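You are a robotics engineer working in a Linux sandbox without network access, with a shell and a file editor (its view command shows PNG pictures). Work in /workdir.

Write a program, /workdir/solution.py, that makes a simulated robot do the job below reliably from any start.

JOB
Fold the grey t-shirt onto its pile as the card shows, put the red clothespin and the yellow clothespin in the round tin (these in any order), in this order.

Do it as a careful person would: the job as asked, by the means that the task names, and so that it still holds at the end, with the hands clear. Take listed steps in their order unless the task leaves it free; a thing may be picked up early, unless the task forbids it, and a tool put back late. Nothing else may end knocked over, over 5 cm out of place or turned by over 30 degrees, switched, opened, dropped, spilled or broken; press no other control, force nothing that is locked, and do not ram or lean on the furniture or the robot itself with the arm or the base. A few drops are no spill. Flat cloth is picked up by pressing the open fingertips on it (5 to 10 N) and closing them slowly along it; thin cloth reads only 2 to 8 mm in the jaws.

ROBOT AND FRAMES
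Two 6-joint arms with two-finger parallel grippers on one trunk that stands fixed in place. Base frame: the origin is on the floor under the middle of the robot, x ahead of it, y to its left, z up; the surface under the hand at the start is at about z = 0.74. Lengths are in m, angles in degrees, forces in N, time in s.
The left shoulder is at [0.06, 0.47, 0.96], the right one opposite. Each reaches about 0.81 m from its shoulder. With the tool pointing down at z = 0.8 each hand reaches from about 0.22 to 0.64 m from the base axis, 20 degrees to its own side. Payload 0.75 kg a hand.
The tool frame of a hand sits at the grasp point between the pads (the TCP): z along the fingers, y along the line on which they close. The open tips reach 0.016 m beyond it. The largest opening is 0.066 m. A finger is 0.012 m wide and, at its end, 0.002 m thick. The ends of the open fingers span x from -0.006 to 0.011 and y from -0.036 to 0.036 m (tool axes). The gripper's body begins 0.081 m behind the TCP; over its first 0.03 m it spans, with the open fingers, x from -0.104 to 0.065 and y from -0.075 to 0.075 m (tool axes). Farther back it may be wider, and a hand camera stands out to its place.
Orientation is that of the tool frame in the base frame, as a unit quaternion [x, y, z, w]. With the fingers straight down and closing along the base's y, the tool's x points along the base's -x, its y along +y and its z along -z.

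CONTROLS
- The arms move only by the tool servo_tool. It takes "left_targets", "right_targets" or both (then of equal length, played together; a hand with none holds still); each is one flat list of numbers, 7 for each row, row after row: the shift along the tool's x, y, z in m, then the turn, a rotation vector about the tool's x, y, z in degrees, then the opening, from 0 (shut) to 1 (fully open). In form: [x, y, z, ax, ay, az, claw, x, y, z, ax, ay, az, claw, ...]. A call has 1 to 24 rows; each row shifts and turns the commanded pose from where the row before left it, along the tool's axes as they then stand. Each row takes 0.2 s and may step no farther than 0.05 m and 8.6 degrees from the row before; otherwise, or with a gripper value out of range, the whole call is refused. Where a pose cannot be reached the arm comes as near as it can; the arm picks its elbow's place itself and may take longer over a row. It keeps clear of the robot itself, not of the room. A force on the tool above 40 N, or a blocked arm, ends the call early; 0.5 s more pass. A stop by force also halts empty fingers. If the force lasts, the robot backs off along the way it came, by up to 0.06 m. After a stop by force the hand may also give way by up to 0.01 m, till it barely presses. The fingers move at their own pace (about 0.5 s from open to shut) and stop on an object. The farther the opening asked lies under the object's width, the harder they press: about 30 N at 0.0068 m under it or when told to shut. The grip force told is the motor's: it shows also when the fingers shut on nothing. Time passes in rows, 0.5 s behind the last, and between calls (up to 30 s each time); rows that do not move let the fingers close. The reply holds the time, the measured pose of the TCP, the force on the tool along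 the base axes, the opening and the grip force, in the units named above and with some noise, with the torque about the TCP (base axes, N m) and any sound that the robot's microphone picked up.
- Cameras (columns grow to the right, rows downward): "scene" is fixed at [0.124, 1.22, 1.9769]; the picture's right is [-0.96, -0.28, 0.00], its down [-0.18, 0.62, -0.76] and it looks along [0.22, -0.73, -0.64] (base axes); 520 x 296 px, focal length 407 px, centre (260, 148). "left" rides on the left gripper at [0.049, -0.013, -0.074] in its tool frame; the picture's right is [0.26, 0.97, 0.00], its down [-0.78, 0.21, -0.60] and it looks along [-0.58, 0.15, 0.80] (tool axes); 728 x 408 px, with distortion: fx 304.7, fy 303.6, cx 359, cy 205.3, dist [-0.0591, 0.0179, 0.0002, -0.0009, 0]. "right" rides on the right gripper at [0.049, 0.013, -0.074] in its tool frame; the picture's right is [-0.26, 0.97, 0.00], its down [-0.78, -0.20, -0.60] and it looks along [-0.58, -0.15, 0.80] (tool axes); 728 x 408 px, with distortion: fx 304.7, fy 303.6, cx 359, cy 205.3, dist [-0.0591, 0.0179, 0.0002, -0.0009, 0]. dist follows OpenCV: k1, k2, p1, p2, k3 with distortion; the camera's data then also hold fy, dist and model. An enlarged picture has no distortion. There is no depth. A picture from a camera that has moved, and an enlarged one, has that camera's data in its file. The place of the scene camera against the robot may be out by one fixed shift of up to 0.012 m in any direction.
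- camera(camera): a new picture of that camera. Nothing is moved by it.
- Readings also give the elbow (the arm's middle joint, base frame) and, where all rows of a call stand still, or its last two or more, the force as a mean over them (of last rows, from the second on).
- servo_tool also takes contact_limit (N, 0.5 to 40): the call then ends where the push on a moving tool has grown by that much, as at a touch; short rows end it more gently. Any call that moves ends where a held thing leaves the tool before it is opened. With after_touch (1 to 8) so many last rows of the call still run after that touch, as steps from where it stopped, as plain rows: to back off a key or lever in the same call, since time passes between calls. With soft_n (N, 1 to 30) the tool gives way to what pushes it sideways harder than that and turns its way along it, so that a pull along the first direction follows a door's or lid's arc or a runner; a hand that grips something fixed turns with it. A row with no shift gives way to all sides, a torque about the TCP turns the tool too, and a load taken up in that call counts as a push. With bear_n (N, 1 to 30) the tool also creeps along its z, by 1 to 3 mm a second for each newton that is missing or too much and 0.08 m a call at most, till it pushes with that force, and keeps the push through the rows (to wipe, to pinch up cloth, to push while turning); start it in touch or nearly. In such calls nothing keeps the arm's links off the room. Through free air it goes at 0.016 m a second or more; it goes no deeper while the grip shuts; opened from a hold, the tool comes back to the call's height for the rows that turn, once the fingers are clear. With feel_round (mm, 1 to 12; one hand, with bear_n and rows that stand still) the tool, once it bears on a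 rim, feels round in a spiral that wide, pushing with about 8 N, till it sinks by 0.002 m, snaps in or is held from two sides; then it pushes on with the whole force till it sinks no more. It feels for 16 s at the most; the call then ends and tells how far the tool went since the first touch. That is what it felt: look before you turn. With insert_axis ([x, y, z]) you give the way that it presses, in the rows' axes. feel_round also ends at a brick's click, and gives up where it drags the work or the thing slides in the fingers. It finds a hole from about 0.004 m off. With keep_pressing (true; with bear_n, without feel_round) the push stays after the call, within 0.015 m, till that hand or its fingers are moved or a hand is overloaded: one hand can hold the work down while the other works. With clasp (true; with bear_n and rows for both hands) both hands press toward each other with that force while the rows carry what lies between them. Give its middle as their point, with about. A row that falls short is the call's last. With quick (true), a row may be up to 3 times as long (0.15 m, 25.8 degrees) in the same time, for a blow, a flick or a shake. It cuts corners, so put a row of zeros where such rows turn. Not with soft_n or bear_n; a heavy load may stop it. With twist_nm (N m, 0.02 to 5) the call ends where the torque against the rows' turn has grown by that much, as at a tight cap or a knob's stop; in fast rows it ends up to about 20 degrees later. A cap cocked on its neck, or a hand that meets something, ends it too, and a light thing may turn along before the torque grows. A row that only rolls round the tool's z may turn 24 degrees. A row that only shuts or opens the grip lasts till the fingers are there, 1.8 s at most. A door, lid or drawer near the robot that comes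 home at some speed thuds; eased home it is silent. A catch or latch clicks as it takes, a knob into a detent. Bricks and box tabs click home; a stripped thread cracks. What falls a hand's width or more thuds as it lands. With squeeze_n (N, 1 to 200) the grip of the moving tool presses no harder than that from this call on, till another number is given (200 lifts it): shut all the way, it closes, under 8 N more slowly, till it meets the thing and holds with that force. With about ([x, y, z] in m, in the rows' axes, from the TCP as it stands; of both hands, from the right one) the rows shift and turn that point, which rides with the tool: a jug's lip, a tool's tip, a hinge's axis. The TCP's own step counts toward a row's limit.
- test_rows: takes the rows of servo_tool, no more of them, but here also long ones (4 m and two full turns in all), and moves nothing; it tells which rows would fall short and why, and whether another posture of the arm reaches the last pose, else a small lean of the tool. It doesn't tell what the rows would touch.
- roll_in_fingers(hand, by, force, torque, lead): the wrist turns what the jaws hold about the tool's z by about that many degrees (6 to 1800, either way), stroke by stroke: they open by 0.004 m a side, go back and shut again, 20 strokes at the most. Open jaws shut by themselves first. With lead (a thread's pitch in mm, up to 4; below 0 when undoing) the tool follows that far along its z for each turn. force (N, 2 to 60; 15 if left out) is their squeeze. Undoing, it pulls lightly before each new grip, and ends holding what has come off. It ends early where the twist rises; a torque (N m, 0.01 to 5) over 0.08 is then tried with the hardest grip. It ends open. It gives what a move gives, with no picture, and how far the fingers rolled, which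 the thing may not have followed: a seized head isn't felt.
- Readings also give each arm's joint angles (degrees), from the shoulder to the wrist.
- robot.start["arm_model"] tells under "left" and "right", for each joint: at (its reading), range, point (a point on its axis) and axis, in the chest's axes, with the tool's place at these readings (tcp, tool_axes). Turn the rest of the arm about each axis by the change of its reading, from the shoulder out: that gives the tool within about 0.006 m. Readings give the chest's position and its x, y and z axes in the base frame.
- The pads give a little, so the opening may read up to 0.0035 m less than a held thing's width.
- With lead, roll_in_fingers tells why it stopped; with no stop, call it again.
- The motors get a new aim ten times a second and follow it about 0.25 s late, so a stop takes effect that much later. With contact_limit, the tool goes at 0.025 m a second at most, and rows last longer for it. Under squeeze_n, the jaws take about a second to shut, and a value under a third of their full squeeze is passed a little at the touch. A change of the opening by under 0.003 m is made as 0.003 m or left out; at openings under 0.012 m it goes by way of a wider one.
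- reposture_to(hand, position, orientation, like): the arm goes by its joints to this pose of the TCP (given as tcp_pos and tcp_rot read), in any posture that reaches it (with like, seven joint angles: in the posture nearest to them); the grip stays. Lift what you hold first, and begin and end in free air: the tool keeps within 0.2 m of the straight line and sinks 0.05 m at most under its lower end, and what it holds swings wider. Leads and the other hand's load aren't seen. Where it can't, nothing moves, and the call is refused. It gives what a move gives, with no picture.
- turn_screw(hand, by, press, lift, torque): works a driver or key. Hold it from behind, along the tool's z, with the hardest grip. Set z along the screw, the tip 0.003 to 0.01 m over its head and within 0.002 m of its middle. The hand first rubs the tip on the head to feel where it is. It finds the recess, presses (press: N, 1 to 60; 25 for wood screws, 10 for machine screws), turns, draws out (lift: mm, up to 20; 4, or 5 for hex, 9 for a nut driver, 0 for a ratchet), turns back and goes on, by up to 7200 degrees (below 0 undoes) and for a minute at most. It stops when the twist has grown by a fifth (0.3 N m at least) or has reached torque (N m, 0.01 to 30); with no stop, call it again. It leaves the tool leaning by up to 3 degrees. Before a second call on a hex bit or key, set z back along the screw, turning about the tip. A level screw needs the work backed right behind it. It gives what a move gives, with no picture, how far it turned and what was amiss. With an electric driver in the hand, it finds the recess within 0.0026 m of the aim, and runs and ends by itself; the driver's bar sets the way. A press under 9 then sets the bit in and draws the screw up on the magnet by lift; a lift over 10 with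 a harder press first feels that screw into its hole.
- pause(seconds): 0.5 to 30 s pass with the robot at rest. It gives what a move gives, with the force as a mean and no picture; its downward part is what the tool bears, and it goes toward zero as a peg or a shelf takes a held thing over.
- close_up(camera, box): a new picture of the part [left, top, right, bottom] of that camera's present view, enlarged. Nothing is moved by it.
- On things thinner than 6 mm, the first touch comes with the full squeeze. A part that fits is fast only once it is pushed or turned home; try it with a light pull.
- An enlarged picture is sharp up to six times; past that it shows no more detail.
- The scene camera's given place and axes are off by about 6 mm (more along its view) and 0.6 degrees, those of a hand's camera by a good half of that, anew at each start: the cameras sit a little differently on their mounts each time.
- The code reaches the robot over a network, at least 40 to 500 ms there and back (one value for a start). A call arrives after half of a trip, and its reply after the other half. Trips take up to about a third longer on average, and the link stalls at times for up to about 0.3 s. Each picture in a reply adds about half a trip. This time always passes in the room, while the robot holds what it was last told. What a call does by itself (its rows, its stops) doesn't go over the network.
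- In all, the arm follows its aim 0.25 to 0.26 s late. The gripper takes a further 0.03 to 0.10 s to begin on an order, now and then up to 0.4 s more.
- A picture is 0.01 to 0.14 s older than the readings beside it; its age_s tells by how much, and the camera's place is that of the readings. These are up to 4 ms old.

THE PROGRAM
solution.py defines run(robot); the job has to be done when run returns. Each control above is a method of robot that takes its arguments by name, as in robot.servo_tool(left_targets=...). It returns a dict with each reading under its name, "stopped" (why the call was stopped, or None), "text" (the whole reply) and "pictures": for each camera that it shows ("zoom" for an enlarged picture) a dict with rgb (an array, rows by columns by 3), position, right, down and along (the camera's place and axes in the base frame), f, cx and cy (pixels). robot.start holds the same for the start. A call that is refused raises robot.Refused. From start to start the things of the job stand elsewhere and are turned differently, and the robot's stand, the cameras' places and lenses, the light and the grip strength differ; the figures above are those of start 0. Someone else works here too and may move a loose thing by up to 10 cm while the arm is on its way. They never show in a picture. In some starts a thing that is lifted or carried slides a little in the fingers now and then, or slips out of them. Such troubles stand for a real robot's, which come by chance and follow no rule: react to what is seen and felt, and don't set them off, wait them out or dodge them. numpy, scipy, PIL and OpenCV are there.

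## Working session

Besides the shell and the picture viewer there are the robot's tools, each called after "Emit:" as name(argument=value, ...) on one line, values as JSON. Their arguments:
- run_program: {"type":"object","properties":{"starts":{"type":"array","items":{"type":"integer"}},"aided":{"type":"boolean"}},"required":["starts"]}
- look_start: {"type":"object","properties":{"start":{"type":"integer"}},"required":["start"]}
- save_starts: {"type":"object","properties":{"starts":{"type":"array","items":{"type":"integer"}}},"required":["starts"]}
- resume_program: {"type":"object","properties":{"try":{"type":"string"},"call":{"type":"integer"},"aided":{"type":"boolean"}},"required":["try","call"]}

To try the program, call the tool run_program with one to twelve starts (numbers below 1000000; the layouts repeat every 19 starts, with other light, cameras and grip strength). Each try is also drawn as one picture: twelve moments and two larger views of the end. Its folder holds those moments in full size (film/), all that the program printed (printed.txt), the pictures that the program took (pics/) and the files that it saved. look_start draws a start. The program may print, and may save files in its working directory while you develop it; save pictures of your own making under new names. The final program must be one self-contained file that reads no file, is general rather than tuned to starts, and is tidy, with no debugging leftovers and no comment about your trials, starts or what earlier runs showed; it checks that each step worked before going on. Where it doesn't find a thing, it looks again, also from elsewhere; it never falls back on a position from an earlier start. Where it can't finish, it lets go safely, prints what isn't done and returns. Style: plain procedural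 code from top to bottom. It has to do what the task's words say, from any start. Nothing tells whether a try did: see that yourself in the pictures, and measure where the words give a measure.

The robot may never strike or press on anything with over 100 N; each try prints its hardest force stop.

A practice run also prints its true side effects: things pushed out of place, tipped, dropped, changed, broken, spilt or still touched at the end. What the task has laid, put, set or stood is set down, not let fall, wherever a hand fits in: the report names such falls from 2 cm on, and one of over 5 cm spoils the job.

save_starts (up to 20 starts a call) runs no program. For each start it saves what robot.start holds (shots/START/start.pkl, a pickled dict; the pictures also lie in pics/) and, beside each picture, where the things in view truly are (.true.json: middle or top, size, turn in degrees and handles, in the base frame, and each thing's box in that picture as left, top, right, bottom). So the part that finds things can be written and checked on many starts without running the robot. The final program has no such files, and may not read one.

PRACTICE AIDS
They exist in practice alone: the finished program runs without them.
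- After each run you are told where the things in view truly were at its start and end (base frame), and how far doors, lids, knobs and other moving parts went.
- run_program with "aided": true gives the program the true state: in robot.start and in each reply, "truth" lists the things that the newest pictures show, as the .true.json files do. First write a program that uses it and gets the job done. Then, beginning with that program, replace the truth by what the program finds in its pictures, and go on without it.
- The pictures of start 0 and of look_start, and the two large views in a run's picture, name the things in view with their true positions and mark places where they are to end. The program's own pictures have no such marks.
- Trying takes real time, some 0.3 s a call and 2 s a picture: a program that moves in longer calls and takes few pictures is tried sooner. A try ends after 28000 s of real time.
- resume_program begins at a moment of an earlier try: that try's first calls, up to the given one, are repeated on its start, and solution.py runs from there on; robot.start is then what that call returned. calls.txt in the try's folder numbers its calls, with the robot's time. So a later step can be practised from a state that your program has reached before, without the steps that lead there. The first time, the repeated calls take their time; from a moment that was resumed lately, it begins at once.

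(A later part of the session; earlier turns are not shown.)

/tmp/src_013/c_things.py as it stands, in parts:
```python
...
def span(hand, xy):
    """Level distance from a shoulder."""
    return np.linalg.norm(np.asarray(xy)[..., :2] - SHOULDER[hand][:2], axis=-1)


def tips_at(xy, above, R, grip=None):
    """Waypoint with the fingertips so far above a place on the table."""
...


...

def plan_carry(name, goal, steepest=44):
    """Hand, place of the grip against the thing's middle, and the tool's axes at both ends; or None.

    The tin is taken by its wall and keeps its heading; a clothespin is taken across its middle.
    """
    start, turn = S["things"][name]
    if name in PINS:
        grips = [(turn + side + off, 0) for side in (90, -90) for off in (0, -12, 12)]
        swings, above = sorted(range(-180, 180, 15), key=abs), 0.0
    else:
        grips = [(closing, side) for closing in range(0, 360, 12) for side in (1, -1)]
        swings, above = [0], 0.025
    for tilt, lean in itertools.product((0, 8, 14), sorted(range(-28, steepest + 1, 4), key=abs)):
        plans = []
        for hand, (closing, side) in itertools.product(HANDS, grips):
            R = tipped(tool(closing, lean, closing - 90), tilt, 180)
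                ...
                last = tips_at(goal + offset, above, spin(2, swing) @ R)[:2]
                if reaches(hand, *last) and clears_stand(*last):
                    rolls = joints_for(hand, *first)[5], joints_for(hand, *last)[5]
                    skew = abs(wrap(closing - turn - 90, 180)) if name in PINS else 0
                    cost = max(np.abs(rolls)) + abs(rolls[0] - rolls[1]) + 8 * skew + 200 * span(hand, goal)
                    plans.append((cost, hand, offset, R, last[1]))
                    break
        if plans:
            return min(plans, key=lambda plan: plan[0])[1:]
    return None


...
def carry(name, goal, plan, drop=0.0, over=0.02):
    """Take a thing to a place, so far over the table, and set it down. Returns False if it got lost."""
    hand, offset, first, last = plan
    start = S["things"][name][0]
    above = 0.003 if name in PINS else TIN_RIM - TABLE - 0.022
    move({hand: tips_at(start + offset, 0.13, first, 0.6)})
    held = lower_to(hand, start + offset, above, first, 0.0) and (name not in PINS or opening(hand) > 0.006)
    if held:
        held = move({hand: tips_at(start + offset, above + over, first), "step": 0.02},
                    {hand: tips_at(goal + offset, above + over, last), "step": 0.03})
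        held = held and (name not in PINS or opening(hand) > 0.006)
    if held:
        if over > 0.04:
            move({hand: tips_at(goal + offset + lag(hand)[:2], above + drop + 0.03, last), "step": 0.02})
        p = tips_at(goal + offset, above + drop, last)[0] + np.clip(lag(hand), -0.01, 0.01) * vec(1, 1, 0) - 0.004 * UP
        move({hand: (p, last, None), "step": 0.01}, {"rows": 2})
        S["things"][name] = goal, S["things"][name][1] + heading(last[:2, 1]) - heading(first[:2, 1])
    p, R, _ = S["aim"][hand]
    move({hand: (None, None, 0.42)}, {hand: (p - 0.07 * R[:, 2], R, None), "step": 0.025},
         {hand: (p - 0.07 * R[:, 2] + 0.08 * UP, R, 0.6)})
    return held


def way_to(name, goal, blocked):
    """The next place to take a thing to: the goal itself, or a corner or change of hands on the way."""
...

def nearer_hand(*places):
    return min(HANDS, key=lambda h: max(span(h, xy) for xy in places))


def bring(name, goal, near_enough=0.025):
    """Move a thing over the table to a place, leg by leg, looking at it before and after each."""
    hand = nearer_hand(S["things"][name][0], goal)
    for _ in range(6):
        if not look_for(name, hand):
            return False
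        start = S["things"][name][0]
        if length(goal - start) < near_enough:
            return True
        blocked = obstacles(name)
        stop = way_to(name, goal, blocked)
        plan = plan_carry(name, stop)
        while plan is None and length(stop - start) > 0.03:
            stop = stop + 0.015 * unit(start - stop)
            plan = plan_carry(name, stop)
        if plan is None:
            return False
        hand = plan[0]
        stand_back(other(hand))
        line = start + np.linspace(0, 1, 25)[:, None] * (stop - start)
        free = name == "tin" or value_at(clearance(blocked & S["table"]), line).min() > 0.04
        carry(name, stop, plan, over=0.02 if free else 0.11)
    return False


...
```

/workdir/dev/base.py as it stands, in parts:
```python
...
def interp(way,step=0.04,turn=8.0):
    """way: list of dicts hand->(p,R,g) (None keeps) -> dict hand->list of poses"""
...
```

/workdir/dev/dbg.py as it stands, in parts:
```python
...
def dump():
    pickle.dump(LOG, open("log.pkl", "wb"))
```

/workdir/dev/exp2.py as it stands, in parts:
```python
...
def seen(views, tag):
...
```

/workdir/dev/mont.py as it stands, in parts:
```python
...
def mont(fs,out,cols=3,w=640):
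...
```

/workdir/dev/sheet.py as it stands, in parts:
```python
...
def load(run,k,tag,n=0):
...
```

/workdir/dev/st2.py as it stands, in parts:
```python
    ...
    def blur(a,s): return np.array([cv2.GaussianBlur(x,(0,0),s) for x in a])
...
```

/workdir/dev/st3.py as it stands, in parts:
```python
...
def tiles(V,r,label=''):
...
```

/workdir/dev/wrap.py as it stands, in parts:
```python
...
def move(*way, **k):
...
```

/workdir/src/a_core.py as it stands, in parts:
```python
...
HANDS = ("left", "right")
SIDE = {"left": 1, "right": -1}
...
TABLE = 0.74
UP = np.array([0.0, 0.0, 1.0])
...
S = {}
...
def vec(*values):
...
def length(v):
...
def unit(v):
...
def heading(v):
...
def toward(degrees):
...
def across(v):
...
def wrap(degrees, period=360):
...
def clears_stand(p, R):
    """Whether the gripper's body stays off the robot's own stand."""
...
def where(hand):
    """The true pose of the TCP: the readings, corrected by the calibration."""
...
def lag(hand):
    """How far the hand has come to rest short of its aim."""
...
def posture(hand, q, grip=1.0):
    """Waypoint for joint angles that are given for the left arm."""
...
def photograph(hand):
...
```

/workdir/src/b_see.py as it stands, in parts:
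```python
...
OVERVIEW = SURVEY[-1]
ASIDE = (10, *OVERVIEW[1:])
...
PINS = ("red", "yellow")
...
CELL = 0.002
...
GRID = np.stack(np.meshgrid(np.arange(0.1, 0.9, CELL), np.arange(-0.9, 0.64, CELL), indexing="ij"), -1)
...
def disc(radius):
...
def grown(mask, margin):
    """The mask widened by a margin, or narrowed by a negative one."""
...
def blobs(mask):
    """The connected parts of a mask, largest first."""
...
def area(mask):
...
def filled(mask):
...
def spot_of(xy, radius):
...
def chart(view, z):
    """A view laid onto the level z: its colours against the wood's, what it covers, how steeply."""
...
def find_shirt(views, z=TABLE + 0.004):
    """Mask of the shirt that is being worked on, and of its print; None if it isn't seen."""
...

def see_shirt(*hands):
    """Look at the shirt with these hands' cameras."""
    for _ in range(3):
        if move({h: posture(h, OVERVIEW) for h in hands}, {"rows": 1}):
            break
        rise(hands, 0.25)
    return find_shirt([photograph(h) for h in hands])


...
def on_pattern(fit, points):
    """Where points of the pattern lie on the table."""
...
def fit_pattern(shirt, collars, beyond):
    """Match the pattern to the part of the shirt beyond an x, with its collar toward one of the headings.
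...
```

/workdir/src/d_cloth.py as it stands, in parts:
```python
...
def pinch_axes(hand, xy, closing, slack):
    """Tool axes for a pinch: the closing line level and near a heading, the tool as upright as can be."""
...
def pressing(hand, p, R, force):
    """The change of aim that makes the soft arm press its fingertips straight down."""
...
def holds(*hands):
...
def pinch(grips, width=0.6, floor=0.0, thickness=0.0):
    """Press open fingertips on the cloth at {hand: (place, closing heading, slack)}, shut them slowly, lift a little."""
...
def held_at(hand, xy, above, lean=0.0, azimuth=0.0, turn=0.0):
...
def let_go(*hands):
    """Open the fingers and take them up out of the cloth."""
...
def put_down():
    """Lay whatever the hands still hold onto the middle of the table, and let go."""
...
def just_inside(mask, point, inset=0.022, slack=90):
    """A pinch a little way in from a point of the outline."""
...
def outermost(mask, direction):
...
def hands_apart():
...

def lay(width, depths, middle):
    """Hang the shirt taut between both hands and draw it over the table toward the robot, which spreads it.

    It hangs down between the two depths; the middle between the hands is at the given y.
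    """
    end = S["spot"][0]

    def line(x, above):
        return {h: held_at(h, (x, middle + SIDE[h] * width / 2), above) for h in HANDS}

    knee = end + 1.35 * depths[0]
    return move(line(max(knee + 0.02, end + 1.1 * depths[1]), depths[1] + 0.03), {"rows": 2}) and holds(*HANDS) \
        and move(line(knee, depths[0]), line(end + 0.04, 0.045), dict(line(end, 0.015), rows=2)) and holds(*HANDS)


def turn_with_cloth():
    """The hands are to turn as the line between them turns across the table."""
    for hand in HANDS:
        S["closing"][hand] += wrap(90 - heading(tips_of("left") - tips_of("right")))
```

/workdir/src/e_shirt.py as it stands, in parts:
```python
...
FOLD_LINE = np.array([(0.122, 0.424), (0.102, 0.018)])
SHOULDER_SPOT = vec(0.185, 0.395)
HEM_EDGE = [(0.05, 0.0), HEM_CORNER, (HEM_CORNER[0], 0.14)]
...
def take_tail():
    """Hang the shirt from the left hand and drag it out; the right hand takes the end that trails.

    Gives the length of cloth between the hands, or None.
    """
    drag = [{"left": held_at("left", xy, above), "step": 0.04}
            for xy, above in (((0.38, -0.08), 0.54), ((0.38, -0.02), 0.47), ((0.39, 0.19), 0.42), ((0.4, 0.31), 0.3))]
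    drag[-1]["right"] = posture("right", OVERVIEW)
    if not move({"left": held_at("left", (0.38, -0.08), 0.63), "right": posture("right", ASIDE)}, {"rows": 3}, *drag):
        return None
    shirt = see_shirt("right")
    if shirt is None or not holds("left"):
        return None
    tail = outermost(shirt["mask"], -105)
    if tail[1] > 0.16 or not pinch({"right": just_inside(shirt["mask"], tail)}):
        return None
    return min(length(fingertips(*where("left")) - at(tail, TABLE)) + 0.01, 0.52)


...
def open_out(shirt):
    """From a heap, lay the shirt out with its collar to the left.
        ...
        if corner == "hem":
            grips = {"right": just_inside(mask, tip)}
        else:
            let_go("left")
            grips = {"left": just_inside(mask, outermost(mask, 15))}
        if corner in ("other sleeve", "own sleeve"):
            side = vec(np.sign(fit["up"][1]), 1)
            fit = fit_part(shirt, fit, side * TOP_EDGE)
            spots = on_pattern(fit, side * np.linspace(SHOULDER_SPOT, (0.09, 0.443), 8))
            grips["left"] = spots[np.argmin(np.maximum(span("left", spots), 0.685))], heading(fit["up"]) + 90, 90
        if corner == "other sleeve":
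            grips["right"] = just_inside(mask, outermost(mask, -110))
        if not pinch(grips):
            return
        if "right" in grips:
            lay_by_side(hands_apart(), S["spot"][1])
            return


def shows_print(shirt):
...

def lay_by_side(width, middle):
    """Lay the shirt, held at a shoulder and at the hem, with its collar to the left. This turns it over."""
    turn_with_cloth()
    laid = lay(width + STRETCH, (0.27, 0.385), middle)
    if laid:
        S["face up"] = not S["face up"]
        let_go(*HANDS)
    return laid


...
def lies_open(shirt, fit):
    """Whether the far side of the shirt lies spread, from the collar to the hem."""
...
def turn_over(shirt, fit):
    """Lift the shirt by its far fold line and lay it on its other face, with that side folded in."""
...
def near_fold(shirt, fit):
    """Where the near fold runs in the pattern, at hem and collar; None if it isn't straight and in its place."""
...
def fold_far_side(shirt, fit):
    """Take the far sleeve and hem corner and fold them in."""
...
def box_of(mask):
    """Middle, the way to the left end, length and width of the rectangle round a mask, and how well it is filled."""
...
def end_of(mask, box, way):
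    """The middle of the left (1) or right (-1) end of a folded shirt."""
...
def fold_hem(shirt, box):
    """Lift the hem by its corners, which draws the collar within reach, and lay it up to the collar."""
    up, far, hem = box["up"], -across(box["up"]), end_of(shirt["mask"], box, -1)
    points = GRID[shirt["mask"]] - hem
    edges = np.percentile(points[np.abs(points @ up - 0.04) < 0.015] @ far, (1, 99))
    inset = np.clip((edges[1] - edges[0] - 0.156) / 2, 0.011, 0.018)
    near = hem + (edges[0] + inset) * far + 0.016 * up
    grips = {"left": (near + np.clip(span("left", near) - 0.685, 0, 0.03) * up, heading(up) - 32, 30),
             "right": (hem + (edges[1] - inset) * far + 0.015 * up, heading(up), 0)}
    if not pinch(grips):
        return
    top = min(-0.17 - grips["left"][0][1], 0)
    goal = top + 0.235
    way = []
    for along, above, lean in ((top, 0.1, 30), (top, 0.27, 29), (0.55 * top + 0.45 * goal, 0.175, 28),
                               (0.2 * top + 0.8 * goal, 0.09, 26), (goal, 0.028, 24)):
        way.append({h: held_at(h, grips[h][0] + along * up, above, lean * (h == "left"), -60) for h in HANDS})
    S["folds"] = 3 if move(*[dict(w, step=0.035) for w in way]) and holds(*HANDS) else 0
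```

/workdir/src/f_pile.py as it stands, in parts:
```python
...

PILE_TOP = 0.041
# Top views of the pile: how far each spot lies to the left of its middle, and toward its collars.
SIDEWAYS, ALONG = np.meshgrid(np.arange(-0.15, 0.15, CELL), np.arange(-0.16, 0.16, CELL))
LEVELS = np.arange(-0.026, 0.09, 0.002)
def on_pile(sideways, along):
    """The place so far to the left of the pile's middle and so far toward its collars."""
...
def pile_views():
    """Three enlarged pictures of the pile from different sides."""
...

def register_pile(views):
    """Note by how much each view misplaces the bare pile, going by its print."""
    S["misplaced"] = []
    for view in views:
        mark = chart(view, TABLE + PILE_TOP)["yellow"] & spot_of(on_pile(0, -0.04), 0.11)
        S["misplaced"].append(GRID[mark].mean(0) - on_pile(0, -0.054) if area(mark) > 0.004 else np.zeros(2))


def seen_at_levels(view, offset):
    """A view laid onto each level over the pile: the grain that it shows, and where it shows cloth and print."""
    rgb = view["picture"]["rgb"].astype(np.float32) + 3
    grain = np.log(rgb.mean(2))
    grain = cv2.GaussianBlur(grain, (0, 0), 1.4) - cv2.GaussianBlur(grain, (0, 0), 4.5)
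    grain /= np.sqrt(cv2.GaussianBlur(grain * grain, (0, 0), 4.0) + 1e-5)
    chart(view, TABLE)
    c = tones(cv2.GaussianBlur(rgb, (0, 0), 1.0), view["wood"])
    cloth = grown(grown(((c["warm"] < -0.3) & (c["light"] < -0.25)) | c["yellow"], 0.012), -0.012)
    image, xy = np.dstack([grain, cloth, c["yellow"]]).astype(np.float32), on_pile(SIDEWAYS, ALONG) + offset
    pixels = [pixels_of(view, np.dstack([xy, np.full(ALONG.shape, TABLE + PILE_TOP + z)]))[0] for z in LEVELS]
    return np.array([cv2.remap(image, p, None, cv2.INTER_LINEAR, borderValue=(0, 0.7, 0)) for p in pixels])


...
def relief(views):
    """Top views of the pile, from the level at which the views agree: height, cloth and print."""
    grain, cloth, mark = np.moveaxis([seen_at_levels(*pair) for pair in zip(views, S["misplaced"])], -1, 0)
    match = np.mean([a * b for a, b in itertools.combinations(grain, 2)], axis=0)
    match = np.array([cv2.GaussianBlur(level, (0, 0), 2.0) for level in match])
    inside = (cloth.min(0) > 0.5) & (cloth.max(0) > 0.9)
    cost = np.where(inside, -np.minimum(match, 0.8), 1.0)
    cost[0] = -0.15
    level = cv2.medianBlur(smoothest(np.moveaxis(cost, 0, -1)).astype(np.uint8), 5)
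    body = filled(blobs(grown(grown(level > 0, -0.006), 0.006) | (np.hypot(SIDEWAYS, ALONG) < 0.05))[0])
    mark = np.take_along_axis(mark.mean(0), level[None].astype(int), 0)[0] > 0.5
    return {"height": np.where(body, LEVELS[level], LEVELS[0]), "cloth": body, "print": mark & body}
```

View /workdir/v/a.png

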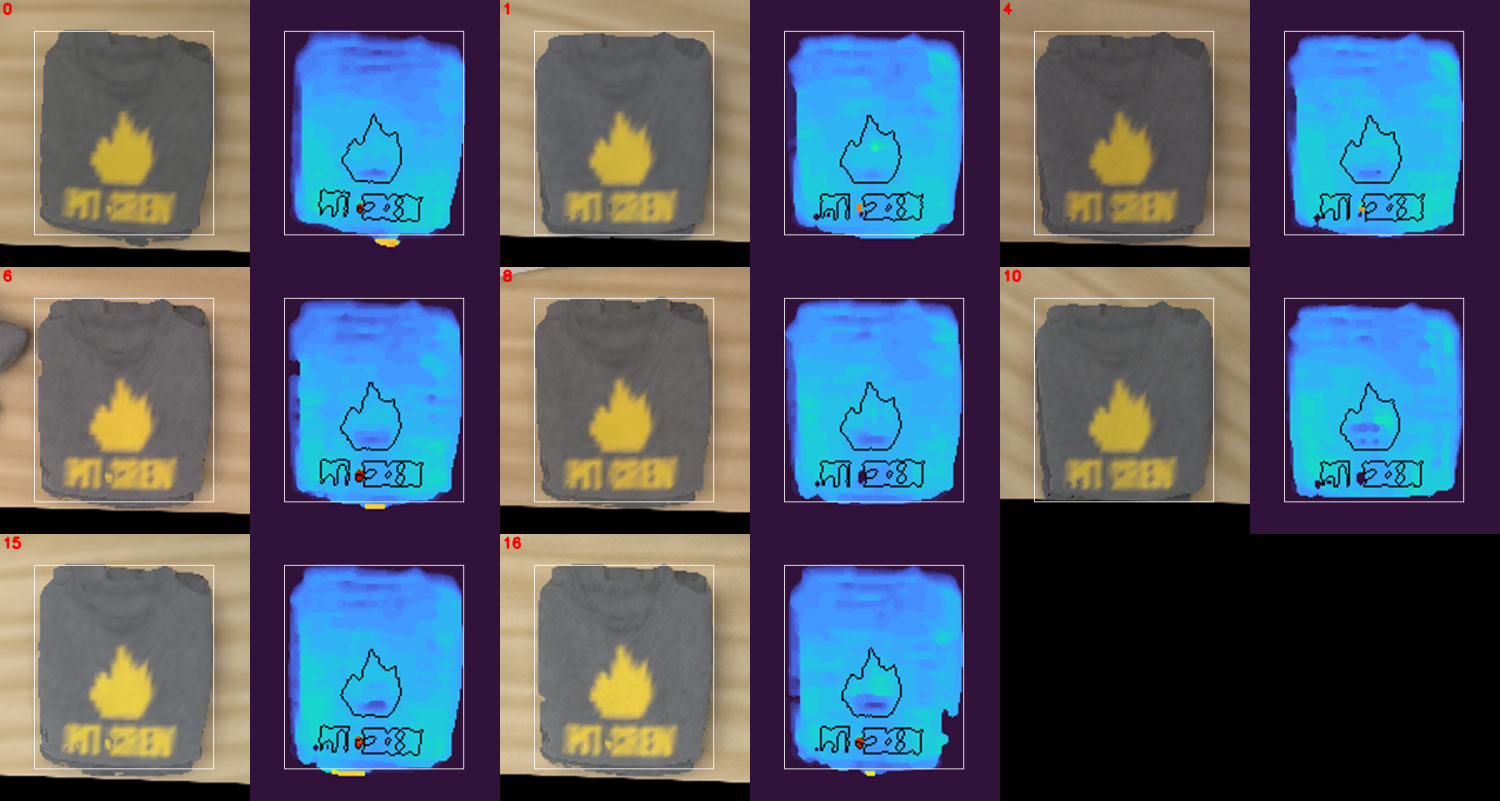

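```bash
cd /workdir && python - <<'E'
s=open('src/f_pile.py').read()
s=s.replace('''    cloth = grown(grown(((c["warm"] < -0.3) & (c["light"] < -0.25)) | c["yellow"], 0.012), -0.012)
''','''    cloth = grown(grown(((c["warm"] < -0.3) & (c["light"] < -0.25)) | c["yellow"], 0.006), -0.006)
    cloth = filled(max(blobs(cloth), key=lambda blob: (filled(blob) & c["yellow"]).sum(), default=cloth))
''')
s=s.replace("cost[0] = -0.15","cost[0] = 0.05").replace("borderValue=(0, 0.7, 0)","borderValue=(0, 0, 0)")
s=s.replace('''    inside = (cloth.min(0) > 0.5) & (cloth.max(0) > 0.9)
    cost = np.where(inside, -np.minimum(match, 0.8), 1.0)''','''    cost = np.where(cloth.min(0) > 0.5, -np.minimum(match, 0.8), 1.0)''').replace(", borderValue=(0, 0, 0)","")
open('src/f_pile.py','w').write(s)
E
cat > /tmp/t16.py <<'E'
import sys,pickle,time; sys.path.insert(0,'/workdir/dev')
from st3 import *
ims=[]
for k in (0,16):
        V=load('017',k,'bare',0); register_pile(V); ims+=tiles(V,relief(V),k)
for k,n in ((1,0),(1,1),(2,0),(2,1),(3,0),(5,0),(5,1),(8,0),(8,1)):
        V=load('016',k,'zoom',n); cs=[]
        for v in V:
            y=chart(v,TABLE+PILE_TOP+.024)['yellow']&spot_of(on_pile(0,-.01),.1); cs.append(GRID[y].mean(0))
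        S['misplaced']=[c-np.mean(cs,0)-.008*across(S['pile']['collar']) for c in cs]
        r=relief(V); c=r['cloth']
        print(k,n,np.percentile(r['height'][grown(c,-.015)],(2,50,98,100)),SIDEWAYS[c].min().round(3),SIDEWAYS[c].max().round(3),ALONG[c].min().round(3),ALONG[c].max().round(3),area(r['print']))
        pickle.dump(r,open(f'/tmp/r{k}_{n}.pkl','wb'))
        ims+=tiles(V,r,k)
mont(ims,'/workdir/v/a.png',6,250)
E
python /tmp/t16.py
```

```text
1 0 [-0.01   0.022  0.04   0.052] -0.126 0.112 -0.118 0.142 0.006132
1 1 [0.008 0.022 0.036 0.038] -0.132 0.114 -0.12 0.144 0.0061719999999999995
2 0 [0.002 0.02  0.04  0.05 ] -0.11 0.108 -0.122 0.148 0.004768
2 1 [0.006 0.024 0.034 0.038] -0.116 0.116 -0.124 0.142 0.005804
3 0 [-0.006  0.024  0.036  0.04 ] -0.106 0.112 -0.122 0.148 0.005652
5 0 [-0.004  0.018  0.032  0.038] -0.106 0.108 -0.118 0.15 0.006048
5 1 [-0.     0.022  0.032  0.032] -0.104 0.114 -0.122 0.14 0.006268
8 0 [-0.022  0.028  0.048  0.05 ] -0.106 0.114 -0.118 0.14 0.005712
8 1 [0.008 0.026 0.046 0.052] -0.112 0.112 -0.118 0.146 0.005368
```

View /workdir/v/a.png

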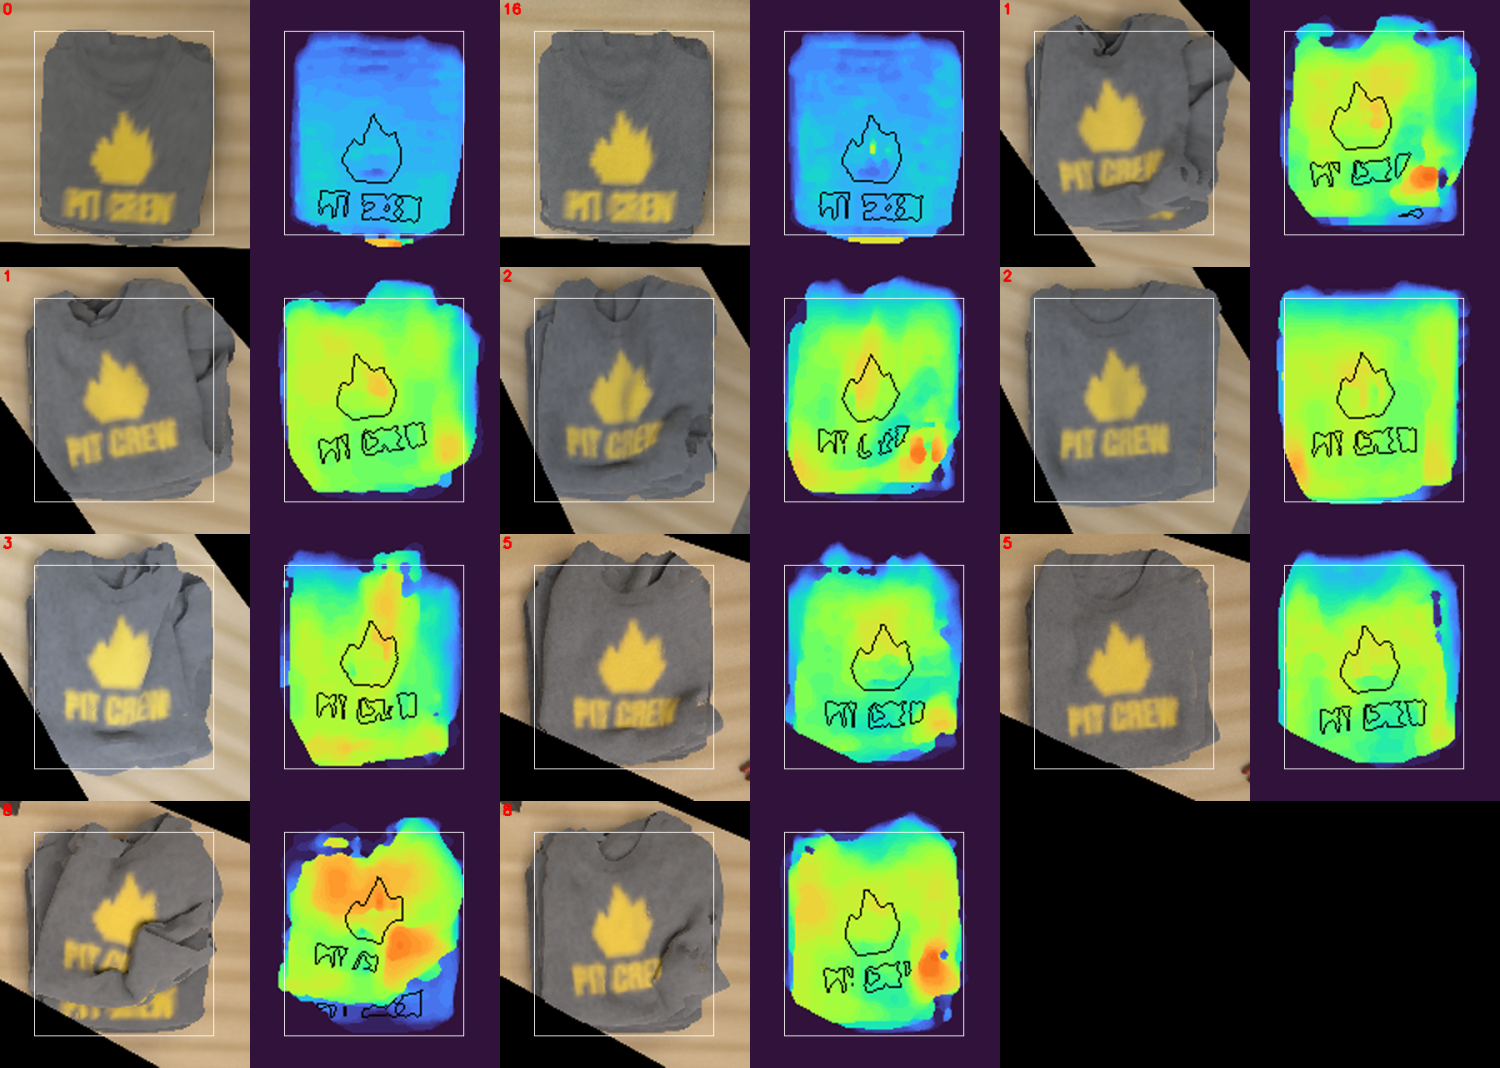

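```bash
cd /workdir && python - <<'E'
import pickle,glob,numpy as np
for f in sorted(glob.glob('runs/0*/log.pkl')):
    try: L=pickle.load(open(f,'rb'))
    except Exception: continue
    last={}; R=None; held={}
    for i,(n,a,r,*_) in enumerate(L):
        prevR=R
        if 'left_tcp_pos' in r: R=r
        if R is None or prevR is None: continue
        for t in r.get('truth') or []:
            if 'pin' in t['name'] or t['name']=='round tin':
                p=np.array(t['centre'])
                if t['name'] in last:
                    q,j=last[t['name']]
                    near=any(np.linalg.norm(np.array(x[2][h+'_tcp_pos'][:2])-w[:2])<.07 and x[2][h+'_opening']<.03 and x[2][h+'_tcp_pos'][2]<.9 for x in L[j:i+1] if 'left_tcp_pos' in x[2] for h in('left','right') for w in (p,q))
                    if np.linalg.norm(p-q)>.015 and not near: print(f[5:-8],i,R['t'],t['name'],q[:2],'->',p[:2],'span',round(min(np.hypot(p[0]-.06,abs(p[1])-.47),9),3))
                last[t['name']]=p,i
E
```

```text
004_start0 8 33.0 round tin [0.56  0.301] -> [0.578 0.335] span 0.535
004_start0 9 36.3 round tin [0.578 0.335] -> [0.661 0.491] span 0.601
004_start11 8 33.6 round tin [0.674 0.162] -> [0.654 0.349] span 0.606
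004_start12 7 34.0 round tin [0.53  0.222] -> [0.555 0.266] span 0.535
004_start12 8 37.9 round tin [0.555 0.266] -> [0.662 0.45 ] span 0.602
004_start15 6 30.3 round tin [0.494 0.266] -> [0.529 0.303] span 0.498
004_start15 7 34.1 round tin [0.529 0.303] -> [0.659 0.448] span 0.599
004_start16 7 31.7 round tin [0.597 0.161] -> [0.602 0.184] span 0.613
004_start16 8 35.4 round tin [0.602 0.184] -> [0.66  0.386] span 0.606
004_start18 8 35.1 round tin [0.57  0.186] -> [0.585 0.227] span 0.579
004_start18 9 39.3 round tin [0.585 0.227] -> [0.656 0.429] span 0.597
004_start6 7 30.4 round tin [0.456 0.117] -> [0.495 0.164] span 0.532
004_start6 8 34.0 round tin [0.495 0.164] -> [0.661 0.38 ] span 0.608
004_start6 9 36.7 round tin [0.661 0.38 ] -> [0.548 0.366] span 0.499
004_start9 6 30.1 round tin [0.588 0.106] -> [0.594 0.152] span 0.622
004_start9 7 34.6 round tin [0.594 0.152] -> [0.659 0.416] span 0.601
007_start2 34 54.3 red clothespin [0.245 0.158] -> [0.23 0.11] span 0.398
007_start2 35 55.6 red clothespin [0.23 0.11] -> [0.22  0.076] span 0.425
007_start2 137 247.4 red clothespin [0.226 0.075] -> [0.22  0.037] span 0.462
007_start2 147 281.4 red clothespin [0.224 0.038] -> [0.419 0.076] span 0.533
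007_start4 123 230.9 yellow clothespin [ 0.478 -0.072] -> [ 0.46  -0.045] span 0.584
007_start4 152 321.0 yellow clothespin [0.374 0.151] -> [0.358 0.157] span 0.432
009_start8 34 53.1 red clothespin [0.341 0.11 ] -> [0.323 0.159] span 0.407
010_start18 34 56.0 red clothespin [0.358 0.235] -> [0.401 0.266] span 0.397
010_start8 45 78.9 yellow clothespin [0.283 0.031] -> [0.342 0.015] span 0.535
013_start14 44 64.7 red clothespin [ 0.516 -0.043] -> [0.471 0.002] span 0.623
014_start12 44 68.5 red clothespin [0.337 0.134] -> [0.34  0.158] span 0.419
014_start17 44 66.9 red clothespin [0.385 0.017] -> [0.381 0.067] span 0.515
014_start2 34 49.8 red clothespin [0.245 0.158] -> [0.271 0.198] span 0.344
014_start6 34 50.1 red clothespin [0.265 0.316] -> [0.257 0.263] span 0.286
016_start2 269 559.5 yellow clothespin [0.293 0.002] -> [ 0.335 -0.018] span 0.529
016_start3 42 64.0 yellow clothespin [0.578 0.179] -> [0.631 0.164] span 0.648
```

```bash
cd /workdir && python - <<'E'
s=open('src/f_pile.py').read()
old=s[s.index("def register_pile"):s.index("def seen_at_levels")]
s=s.replace(old,'''def measure_bare_pile():
    """Place the pile finely by its print, note by how much each view misplaces it, and keep its heights."""
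    views, offsets = pile_views(), []
    for view in views:
        mark = chart(view, TABLE + PILE_TOP)["yellow"] & spot_of(on_pile(0, -0.04), 0.11)
        offsets.append(GRID[mark].mean(0) - on_pile(0, PILE_PRINT) if area(mark) > 0.004 else np.zeros(2))
    S["pile"]["middle"] = S["pile"]["middle"] + np.mean(offsets, axis=0)
    S["misplaced"] = offsets - np.mean(offsets, axis=0)
    S["bare"] = np.minimum(cv2.medianBlur(relief(views)[0].astype(np.float32), 5), 0.002)


''')
s=s.replace("PILE_TOP = 0.041\n","PILE_TOP, PILE_PRINT = 0.041, -0.054\n")
s=s.replace('''    mark = np.take_along_axis(mark.mean(0), level[None].astype(int), 0)[0] > 0.5
    return {"height": np.where(body, LEVELS[level], LEVELS[0]), "cloth": body, "print": mark & body}
''','''    return LEVELS[level * body], np.take_along_axis(mark.mean(0), level[None].astype(int), 0)[0] > 0.5


def see_on_pile():
    """The shirt on the pile: where it lies, how high, how thick in the main, and the line of its print."""
    heights, mark = relief(pile_views())
    heights = cv2.morphologyEx(heights, cv2.MORPH_OPEN, disc(0.004))
    inner = (np.abs(SIDEWAYS) < 0.08) & (np.abs(ALONG) < 0.09)
    mask = filled(blobs(grown(grown(heights > S["bare"] + 0.007, -0.004), 0.004) | (np.hypot(SIDEWAYS, ALONG) < 0.01))[0])
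    look = {"mask": mask, "heights": heights, "level": np.median(heights[inner]), "line": None}
    points = np.dstack([SIDEWAYS, ALONG])
    for core in blobs(grown(mark & mask, -0.008))[:1]:
        picture = points[grown(core, 0.012) & mark]
        lettering = points[mark & mask & (np.abs(ALONG - picture[:, 1].mean() + 0.06) < 0.022)]
        if len(lettering) > 100:
            tip = picture[picture[:, 1] > np.percentile(picture[:, 1], 90)].mean(0)
            foot = np.percentile(lettering[:, 0], (2, 98)).mean(), lettering[:, 1].mean()
            look["line"] = np.poly1d(np.polyfit((tip[1], foot[1]), (tip[0], foot[0]), 1))
    return look


def past_rim(look, spot, outward):
    """How far the shirt reaches past a stretch of the pile's rim: where it is short, and where it is long."""
    points = np.dstack([SIDEWAYS, ALONG]) - spot
    within = look["mask"] & (np.abs(points @ across(outward)) < 0.04)
    reach = np.where(within, points @ outward, -1).max(axis=abs(outward[0]))
    return np.percentile(reach[reach > -1], (30, 90)) if within.any() else vec(-0.05, -0.05)


def past_end(look, end):
    """How far the shirt reaches past the pile's collar end (1) or its other end (-1), in the mean."""
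    return np.mean([past_rim(look, (sideways, 0.121 * end), (0, end)) for sideways in (0.045, -0.045)])


# ---------------------------------------------------------------- onto the pile

# Stretches of the pile's rim: the middle of each, and the way out.
RIM = [((0.104 * side, along), (side, 0)) for side in (1, -1) for along in (0.05, -0.055)] \\
    + [((sideways, -0.118), (0, -1)) for sideways in (0.045, -0.045)]
# Heights over the pile and forces at the start and the end of a stroke.
GENTLE, FIRM = ((0.011, 1.0),) * 2, ((0.006, 2.5),) * 2


def over_pile(along, above):
    return {"right": held_at("right", on_pile(0, along), PILE_TOP + above), "step": 0.03}


def take_by_fold(fold, up, size, floor):
    """Take the folded shirt by the middle of its fold, deep, so that it hangs wide."""
    if not pinch({"right": (fold + 0.03 * up, heading(up), 0)}, width=1.0, floor=floor + 0.003, thickness=0.0055):
        return False
    hang = size - 0.048
    return move({"right": held_at("right", fold + 0.45 * hang * up, floor + 0.7 * hang), "step": 0.035},
                {"right": held_at("right", fold + 0.55 * hang * up, hang + 0.1), "step": 0.035})


def draw_onto_pile(size):
    """Lower the hanging shirt along a curve that keeps it taut, with its collar at the pile's far edge."""
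    hang, far_edge, release = size - 0.048, size / 2 - 0.023, 0.075
    if not move(over_pile(far_edge + 0.04, hang + 0.05), {"rows": 3}) or not holds("right"):
        return False
    heights, spans = hang * vec(0.1, 0.4, 0.67, 0.89, 1.0), hang * vec(0.97, 0.81, 0.55, 0.2, 0.0)
    move(*[over_pile(far_edge + 0.04 * (above - release) / (hang - release) - np.interp(above, heights, spans), above)
           for above in (*heights[:1:-1], release)])
    let_go("right")
    return True


def put_on_pile(shirt, box):
    """Take the folded shirt by its fold, turn it over as it hangs and draw it onto the pile."""
    if "bare" not in S:
        measure_bare_pile()
    up, fold = box["up"], end_of(shirt["mask"], box, -1)
    points = GRID[shirt["mask"]] - fold
    fold = fold + across(up) * np.percentile(points[np.abs(points @ up - 0.05) < 0.025] @ across(up), (1, 99)).mean()
    if not take_by_fold(fold, up, box["length"], 0.0):
        return False
    S["folds"] = 0
    S["closing"]["right"] += wrap(heading(-S["pile"]["collar"]) - heading(up))
    return draw_onto_pile(box["length"])


def lay_again(look, size):
    """Lift the shirt off the pile by its fold and lay it anew."""
    near = look["mask"] & (ALONG < ALONG[look["mask"]].min() + 0.08)
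    fold = on_pile(np.percentile(SIDEWAYS[near], (1, 99)).mean(), -0.121 - past_end(look, -1))
    return take_by_fold(fold, S["pile"]["collar"], size, PILE_TOP) and draw_onto_pile(size)


def stroke(start, shift, touch):
    """Draw the shut fingertips over the shirt on the pile, and look at it again."""
    ends = on_pile(*start), on_pile(*(start + shift))
    R = pinch_axes("right", max(ends, key=lambda xy: span("right", xy)), heading(ends[1] - ends[0]), 30)
    if R is not None and all(clears_stand(tips_at(xy, PILE_TOP, R)[0], R) for xy in ends) \\
            and move(*[{"right": tips_at(ends[0], PILE_TOP + z, R, 0.0)} for z in (0.13, 0.08, 0.065)]):
        first, last = [tips_at(xy, PILE_TOP + above, R)[0] for xy, (above, _) in zip(ends, touch)]
        first, last = [p + np.clip(lag("right"), -0.012, 0.012) + pressing("right", p, R, force)
                       for p, (_, force) in zip((first, last), touch)]
        move({"right": (first, None, None), "rows": 3}, {"right": (last, None, None), "step": 0.015},
             {"rows": 1}, {"right": (last + 0.07 * UP, None, None), "rows": 2})
    return see_on_pile()


def pull_aside(look, along, side, more):
    """A stroke that takes the print's line to one side, so much beyond the pile's middle."""
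    off = look["line"](along)
    return vec(off + 0.045 * side, along), vec(side * min(max(-off * side, 0) + more, 0.05), 0), GENTLE


def sweep(look, peak):
    """A stroke that skims the shirt toward a corner and lays down what stands up there."""
    outward = unit(np.where(peak > 0, 1, -1) * vec(1, abs(peak[1]) > 0.015 or abs(peak[0]) < 0.05))
    line = peak - np.arange(0.012, 0.06, CELL)[:, None] * outward
    cells = np.round((line - (SIDEWAYS[0, 0], ALONG[0, 0])) / CELL).astype(int)
    foot = line[np.argmin(np.maximum(look["heights"][cells[:, 1], cells[:, 0]], look["level"] + 0.004))] - 0.008 * outward
    travel = np.min((vec(0.1, 0.115) - foot * np.sign(outward)) / np.maximum(np.abs(outward), 1e-3))
    return foot, travel * outward, ((look["level"], 0.0), (look["level"] - 0.007, 0.0))


def faults(look):
    """What isn't neat: {name: (size against what may pass, the stroke that mends it)}."""
    top = np.argmax(np.where(look["mask"], cv2.blur(look["heights"], (5, 5)), 0))
    peak = vec(SIDEWAYS.flat[top], ALONG.flat[top])
    mend = sweep(look, peak)
    if look["line"] is not None and (abs(peak[0]) < 0.03 or peak[1] > 0 and abs(peak[0]) < 0.06):
        along = np.clip(peak[1], -0.075, 0.08)
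        mend = pull_aside(look, along, -np.sign(look["line"](along)), 0.012)
    found = {"bump": ((look["heights"].flat[top] - look["level"]) / 0.021, mend)}
    off = (past_end(look, 1) - past_end(look, -1)) / 2
    way = -np.sign(off)
    found["along"] = abs(off) / 0.014, (vec(0, off + 0.065 * way), vec(0, way * min(abs(off) + 0.003, 0.035)), FIRM)
    for along in (0.08, -0.07):
        off = 0.03 if look["line"] is None else look["line"](along)
        found["aside", along] = abs(off) / 0.017, look["line"] and pull_aside(look, along, -np.sign(off), 0.003)
    for spot, outward in RIM:
        short, long = past_rim(look, spot, outward)
        spot, outward = vec(*spot), vec(*outward)
        found["short", *spot] = -short / 0.02, (spot + (short - 0.03) * outward, min(-short, 0.035) * outward, FIRM)
        found["long", *spot] = long / 0.018, (spot - 0.008 * outward, -min(long, 0.03) * outward, FIRM)
    return found


def smooth_on_pile():
    """Lay down raised corners, spread the shirt to both sides, then mend what is left. Gives the last look."""
    look = see_on_pile()
    for _ in range(2):
        size, mend = faults(look)["bump"]
        if size > 0.7 and mend[2] != GENTLE:
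            look = stroke(*mend)
    for along, most in ((0.08, 4), (-0.07, 3)):
        side = look["line"] and -np.sign(look["line"](along))
        for n in range(most):
            if look["line"] is None:
                break
            before, mend = look["line"](along), pull_aside(look, along, side * (-1) ** n, 0.02)
            look = stroke(*mend)
            if n > 0 and look["line"] and abs(mend[1][0]) - abs(look["line"](along) - before) < 0.012:
                break
    tried = []
    for _ in range(8):
        left = {name: fault for name, fault in faults(look).items() if fault[1] and tried.count(name) < 2}
        name = max(left, key=lambda name: left[name][0])
        if left[name][0] < 0.7:
            break
        tried.append(name)
        look = stroke(*left[name][1])
    return look


def is_neat(look):
    return max(size for size, _ in faults(look).values()) < 1


def fold_shirt():
    """Spread the shirt, fold it as the card shows and put it on its pile. Each step goes by what is seen."""
    S["face up"], S["folds"] = False, 0
    for _ in range(24):
        put_down()
        shirt = see_shirt(*HANDS, thick=S["folds"] == 3)
        if shirt is None:
            return False
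        box, fit = box_of(shirt["mask"]), fit_pattern(shirt, range(70, 115, 2), S["spot"][0] + 0.08)
        S["face up"] |= shows_print(shirt)
        folds = 0 if shows_print(shirt) else S["folds"]
        if folds == 3 and 0.21 < box["length"] < 0.28 and box["width"] < 0.245 and box["full"] > 0.82:
            if put_on_pile(shirt, box):
                look = smooth_on_pile()
                if not is_neat(look) and lay_again(look, box["length"]):
                    look = smooth_on_pile()
                return is_neat(look)
        elif folds >= 2 and 0.42 < box["length"] < 0.5 and 0.17 < box["width"] < 0.235 and box["full"] > 0.88:
            fold_hem(shirt, box)
        elif folds >= 1 and near_fold(shirt, fit) is not None:
            fold_far_side(shirt, fit)
        elif lies_open(shirt, fit):
            turn_over(shirt, fit)
        else:
            S["folds"] = 0
            open_out(shirt)
    return False
''')
s=s.replace('"""Top views of the pile, from the level at which the views agree: height, cloth and print."""','"""Top views of the pile: the level at which the views agree, and where that shows the print."""')
open('src/f_pile.py','w').write(s)

s=open('src/b_see.py').read()
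s=s.replace('''def see_shirt(*hands):''','''def see_shirt(*hands, thick=False):''').replace('''    return find_shirt([photograph(h) for h in hands])''','''    return find_shirt([photograph(h) for h in hands], TABLE + (0.016 if thick else 0.004))''')
open('src/b_see.py','w').write(s)

s=open('src/c_things.py').read()
s=s.replace('''def plan_carry(name, goal, steepest=44):''','''def plan_carry(name, goal, steepest=44, askew=12):''')
s=s.replace("for off in (0, -12, 12)]","for off in (0, -askew, askew)]")
s=s.replace('''            return min(plans, key=lambda plan: plan[0])[1:]
    return None
''','''            return min(plans, key=lambda plan: plan[0])[1:]
    return None
''')
old=s[s.index("        stop = way_to(name, goal, blocked)\n"):s.index("        hand = plan[0]\n")]
s=s.replace(old,'''        stop, plan = plan_leg_of(name, way_to(name, goal, blocked))
        if plan is None:
            return False
''')
s=s.replace('''def nearer_hand(*places):''','''def plan_leg_of(name, stop):
    """The place nearest to a stop that a thing can be carried to, and the plan; at a pinch it is taken askew."""
    start = S["things"][name][0]
    for askew in (12, 28, 44) if name in PINS else (0,):
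        for end in np.linspace(stop, start, int(length(stop - start) / 0.015) + 3)[:-2]:
            plan = plan_carry(name, end, askew=askew)
            if plan is not None:
                return end, plan
    return stop, None


def nearer_hand(*places):''')
s=s.replace("tips_at(start + offset, 0.13, first, 0.6)","tips_at(start + offset, 0.13, first, 0.7 if name in PINS else 0.6)")
open('src/c_things.py','w').write(s)

s=open('src/d_cloth.py').read()
old=s[s.index("def lay(width"):s.index("def turn_with_cloth")]
s=s.replace(old,'''def lay(width, depths, middle, shake=False):
    """Hang the shirt taut between both hands and draw it over the table toward the robot, which spreads it.

    It hangs down between the two depths; the middle between the hands is at the given y.
    To shake the collar out, the left hand is first held far lower than the right one.
    """
    end = S["spot"][0]

    def line(x, above, tilt=0.0, drift=0.0):
        level, upright = width / 2 * toward(tilt)
        return {h: held_at(h, (x, middle + drift + SIDE[h] * level), above - SIDE[h] * upright) for h in HANDS}

    knee = end + 1.35 * depths[0]
    tilt, drift = V["kept"] if shake else (0, 0)
    way = [line(0.45, 0.49, 42, drift), {"rows": 3}] if shake else []
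    way += [line(max(knee + 0.02, end + 1.1 * depths[1]), depths[1] + 0.03, tilt, drift), {"rows": 2}]
    return move(*way) and holds(*HANDS) and move(
        line(knee, depths[0], 0.7 * tilt, 0.7 * drift), line(end + 0.04, 0.045), dict(line(end, 0.015), rows=2)) and holds(*HANDS)


''')
open('src/d_cloth.py','w').write(s)

s=open('src/e_shirt.py').read()
old=s[s.index("    drag = [{\"left\""):s.index("    return min(length(fingertips")]
s=s.replace(old,'''    for lower in (0.0, 0.1):
        way = [{"left": held_at("left", xy, above - lower), "step": 0.04} for xy, above in DRAG]
        way[0].update(right=posture("right", ASIDE), step=0.046)
        way[-1].update(right=posture("right", OVERVIEW))
        shirt = move(way[0], {"rows": 3}, *way[1:]) and see_shirt("right")
        if not shirt or not holds("left"):
            return None
        tail = outermost(shirt["mask"], -105)
        if span("right", tail) < 0.66:
            break
    if not pinch({"right": just_inside(shirt["mask"], tail)}):
        return None
''')
s=s.replace('''V = {}
''','''# Places and heights by which the left hand drags the hanging shirt out.
DRAG = [((0.38, -0.08), 0.63), ((0.38, -0.08), 0.54), ((0.38, -0.02), 0.47), ((0.39, 0.19), 0.42), ((0.4, 0.31), 0.3)]
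V = {}
''')
s=s.replace('''            spots = on_pattern(fit, side * np.linspace(SHOULDER_SPOT, (0.09, 0.443), 8))
''','''            spots = on_pattern(fit, side * np.linspace(SHOULDER_SPOT, NECK_SPOT, 8))[7 * (corner == "other sleeve"):]
''')
s=s.replace("SHOULDER_SPOT = vec(0.185, 0.395)","SHOULDER_SPOT, NECK_SPOT = vec(0.185, 0.395), vec(0.095, 0.442)")
s=s.replace('''            lay_by_side(hands_apart(), S["spot"][1])''','''            lay_by_side(hands_apart(), S["spot"][1], shake=corner == "hem")''')
s=s.replace("def lay_by_side(width, middle):","def lay_by_side(width, middle, shake=False):").replace("(0.27, 0.385), middle)","(0.27, 0.385), middle, shake)")
s=s.replace("(top, 0.27, 29), (0.55 * top + 0.45 * goal, 0.175, 28)","(top, 0.26, 29), (0.55 * top + 0.45 * goal, 0.17, 28)")
open('src/e_shirt.py','w').write(s)
E
grep -n "poly1d\|look\[\"line\"\] and" src/f_pile.py; python -c "
import numpy as np
p=np.poly1d([0.1,0.2]); print(bool(p), len(p), bool(np.poly1d([0.0,0.2])))"
```

```text
102:            look["line"] = np.poly1d(np.polyfit((tip[1], foot[1]), (tip[0], foot[0]), 1))
218:        found["aside", along] = abs(off) / 0.017, look["line"] and pull_aside(look, along, -np.sign(off), 0.003)
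235:        side = look["line"] and -np.sign(look["line"](along))
241:            if n > 0 and look["line"] and abs(mend[1][0]) - abs(look["line"](along) - before) < 0.012:
True 1 False
```

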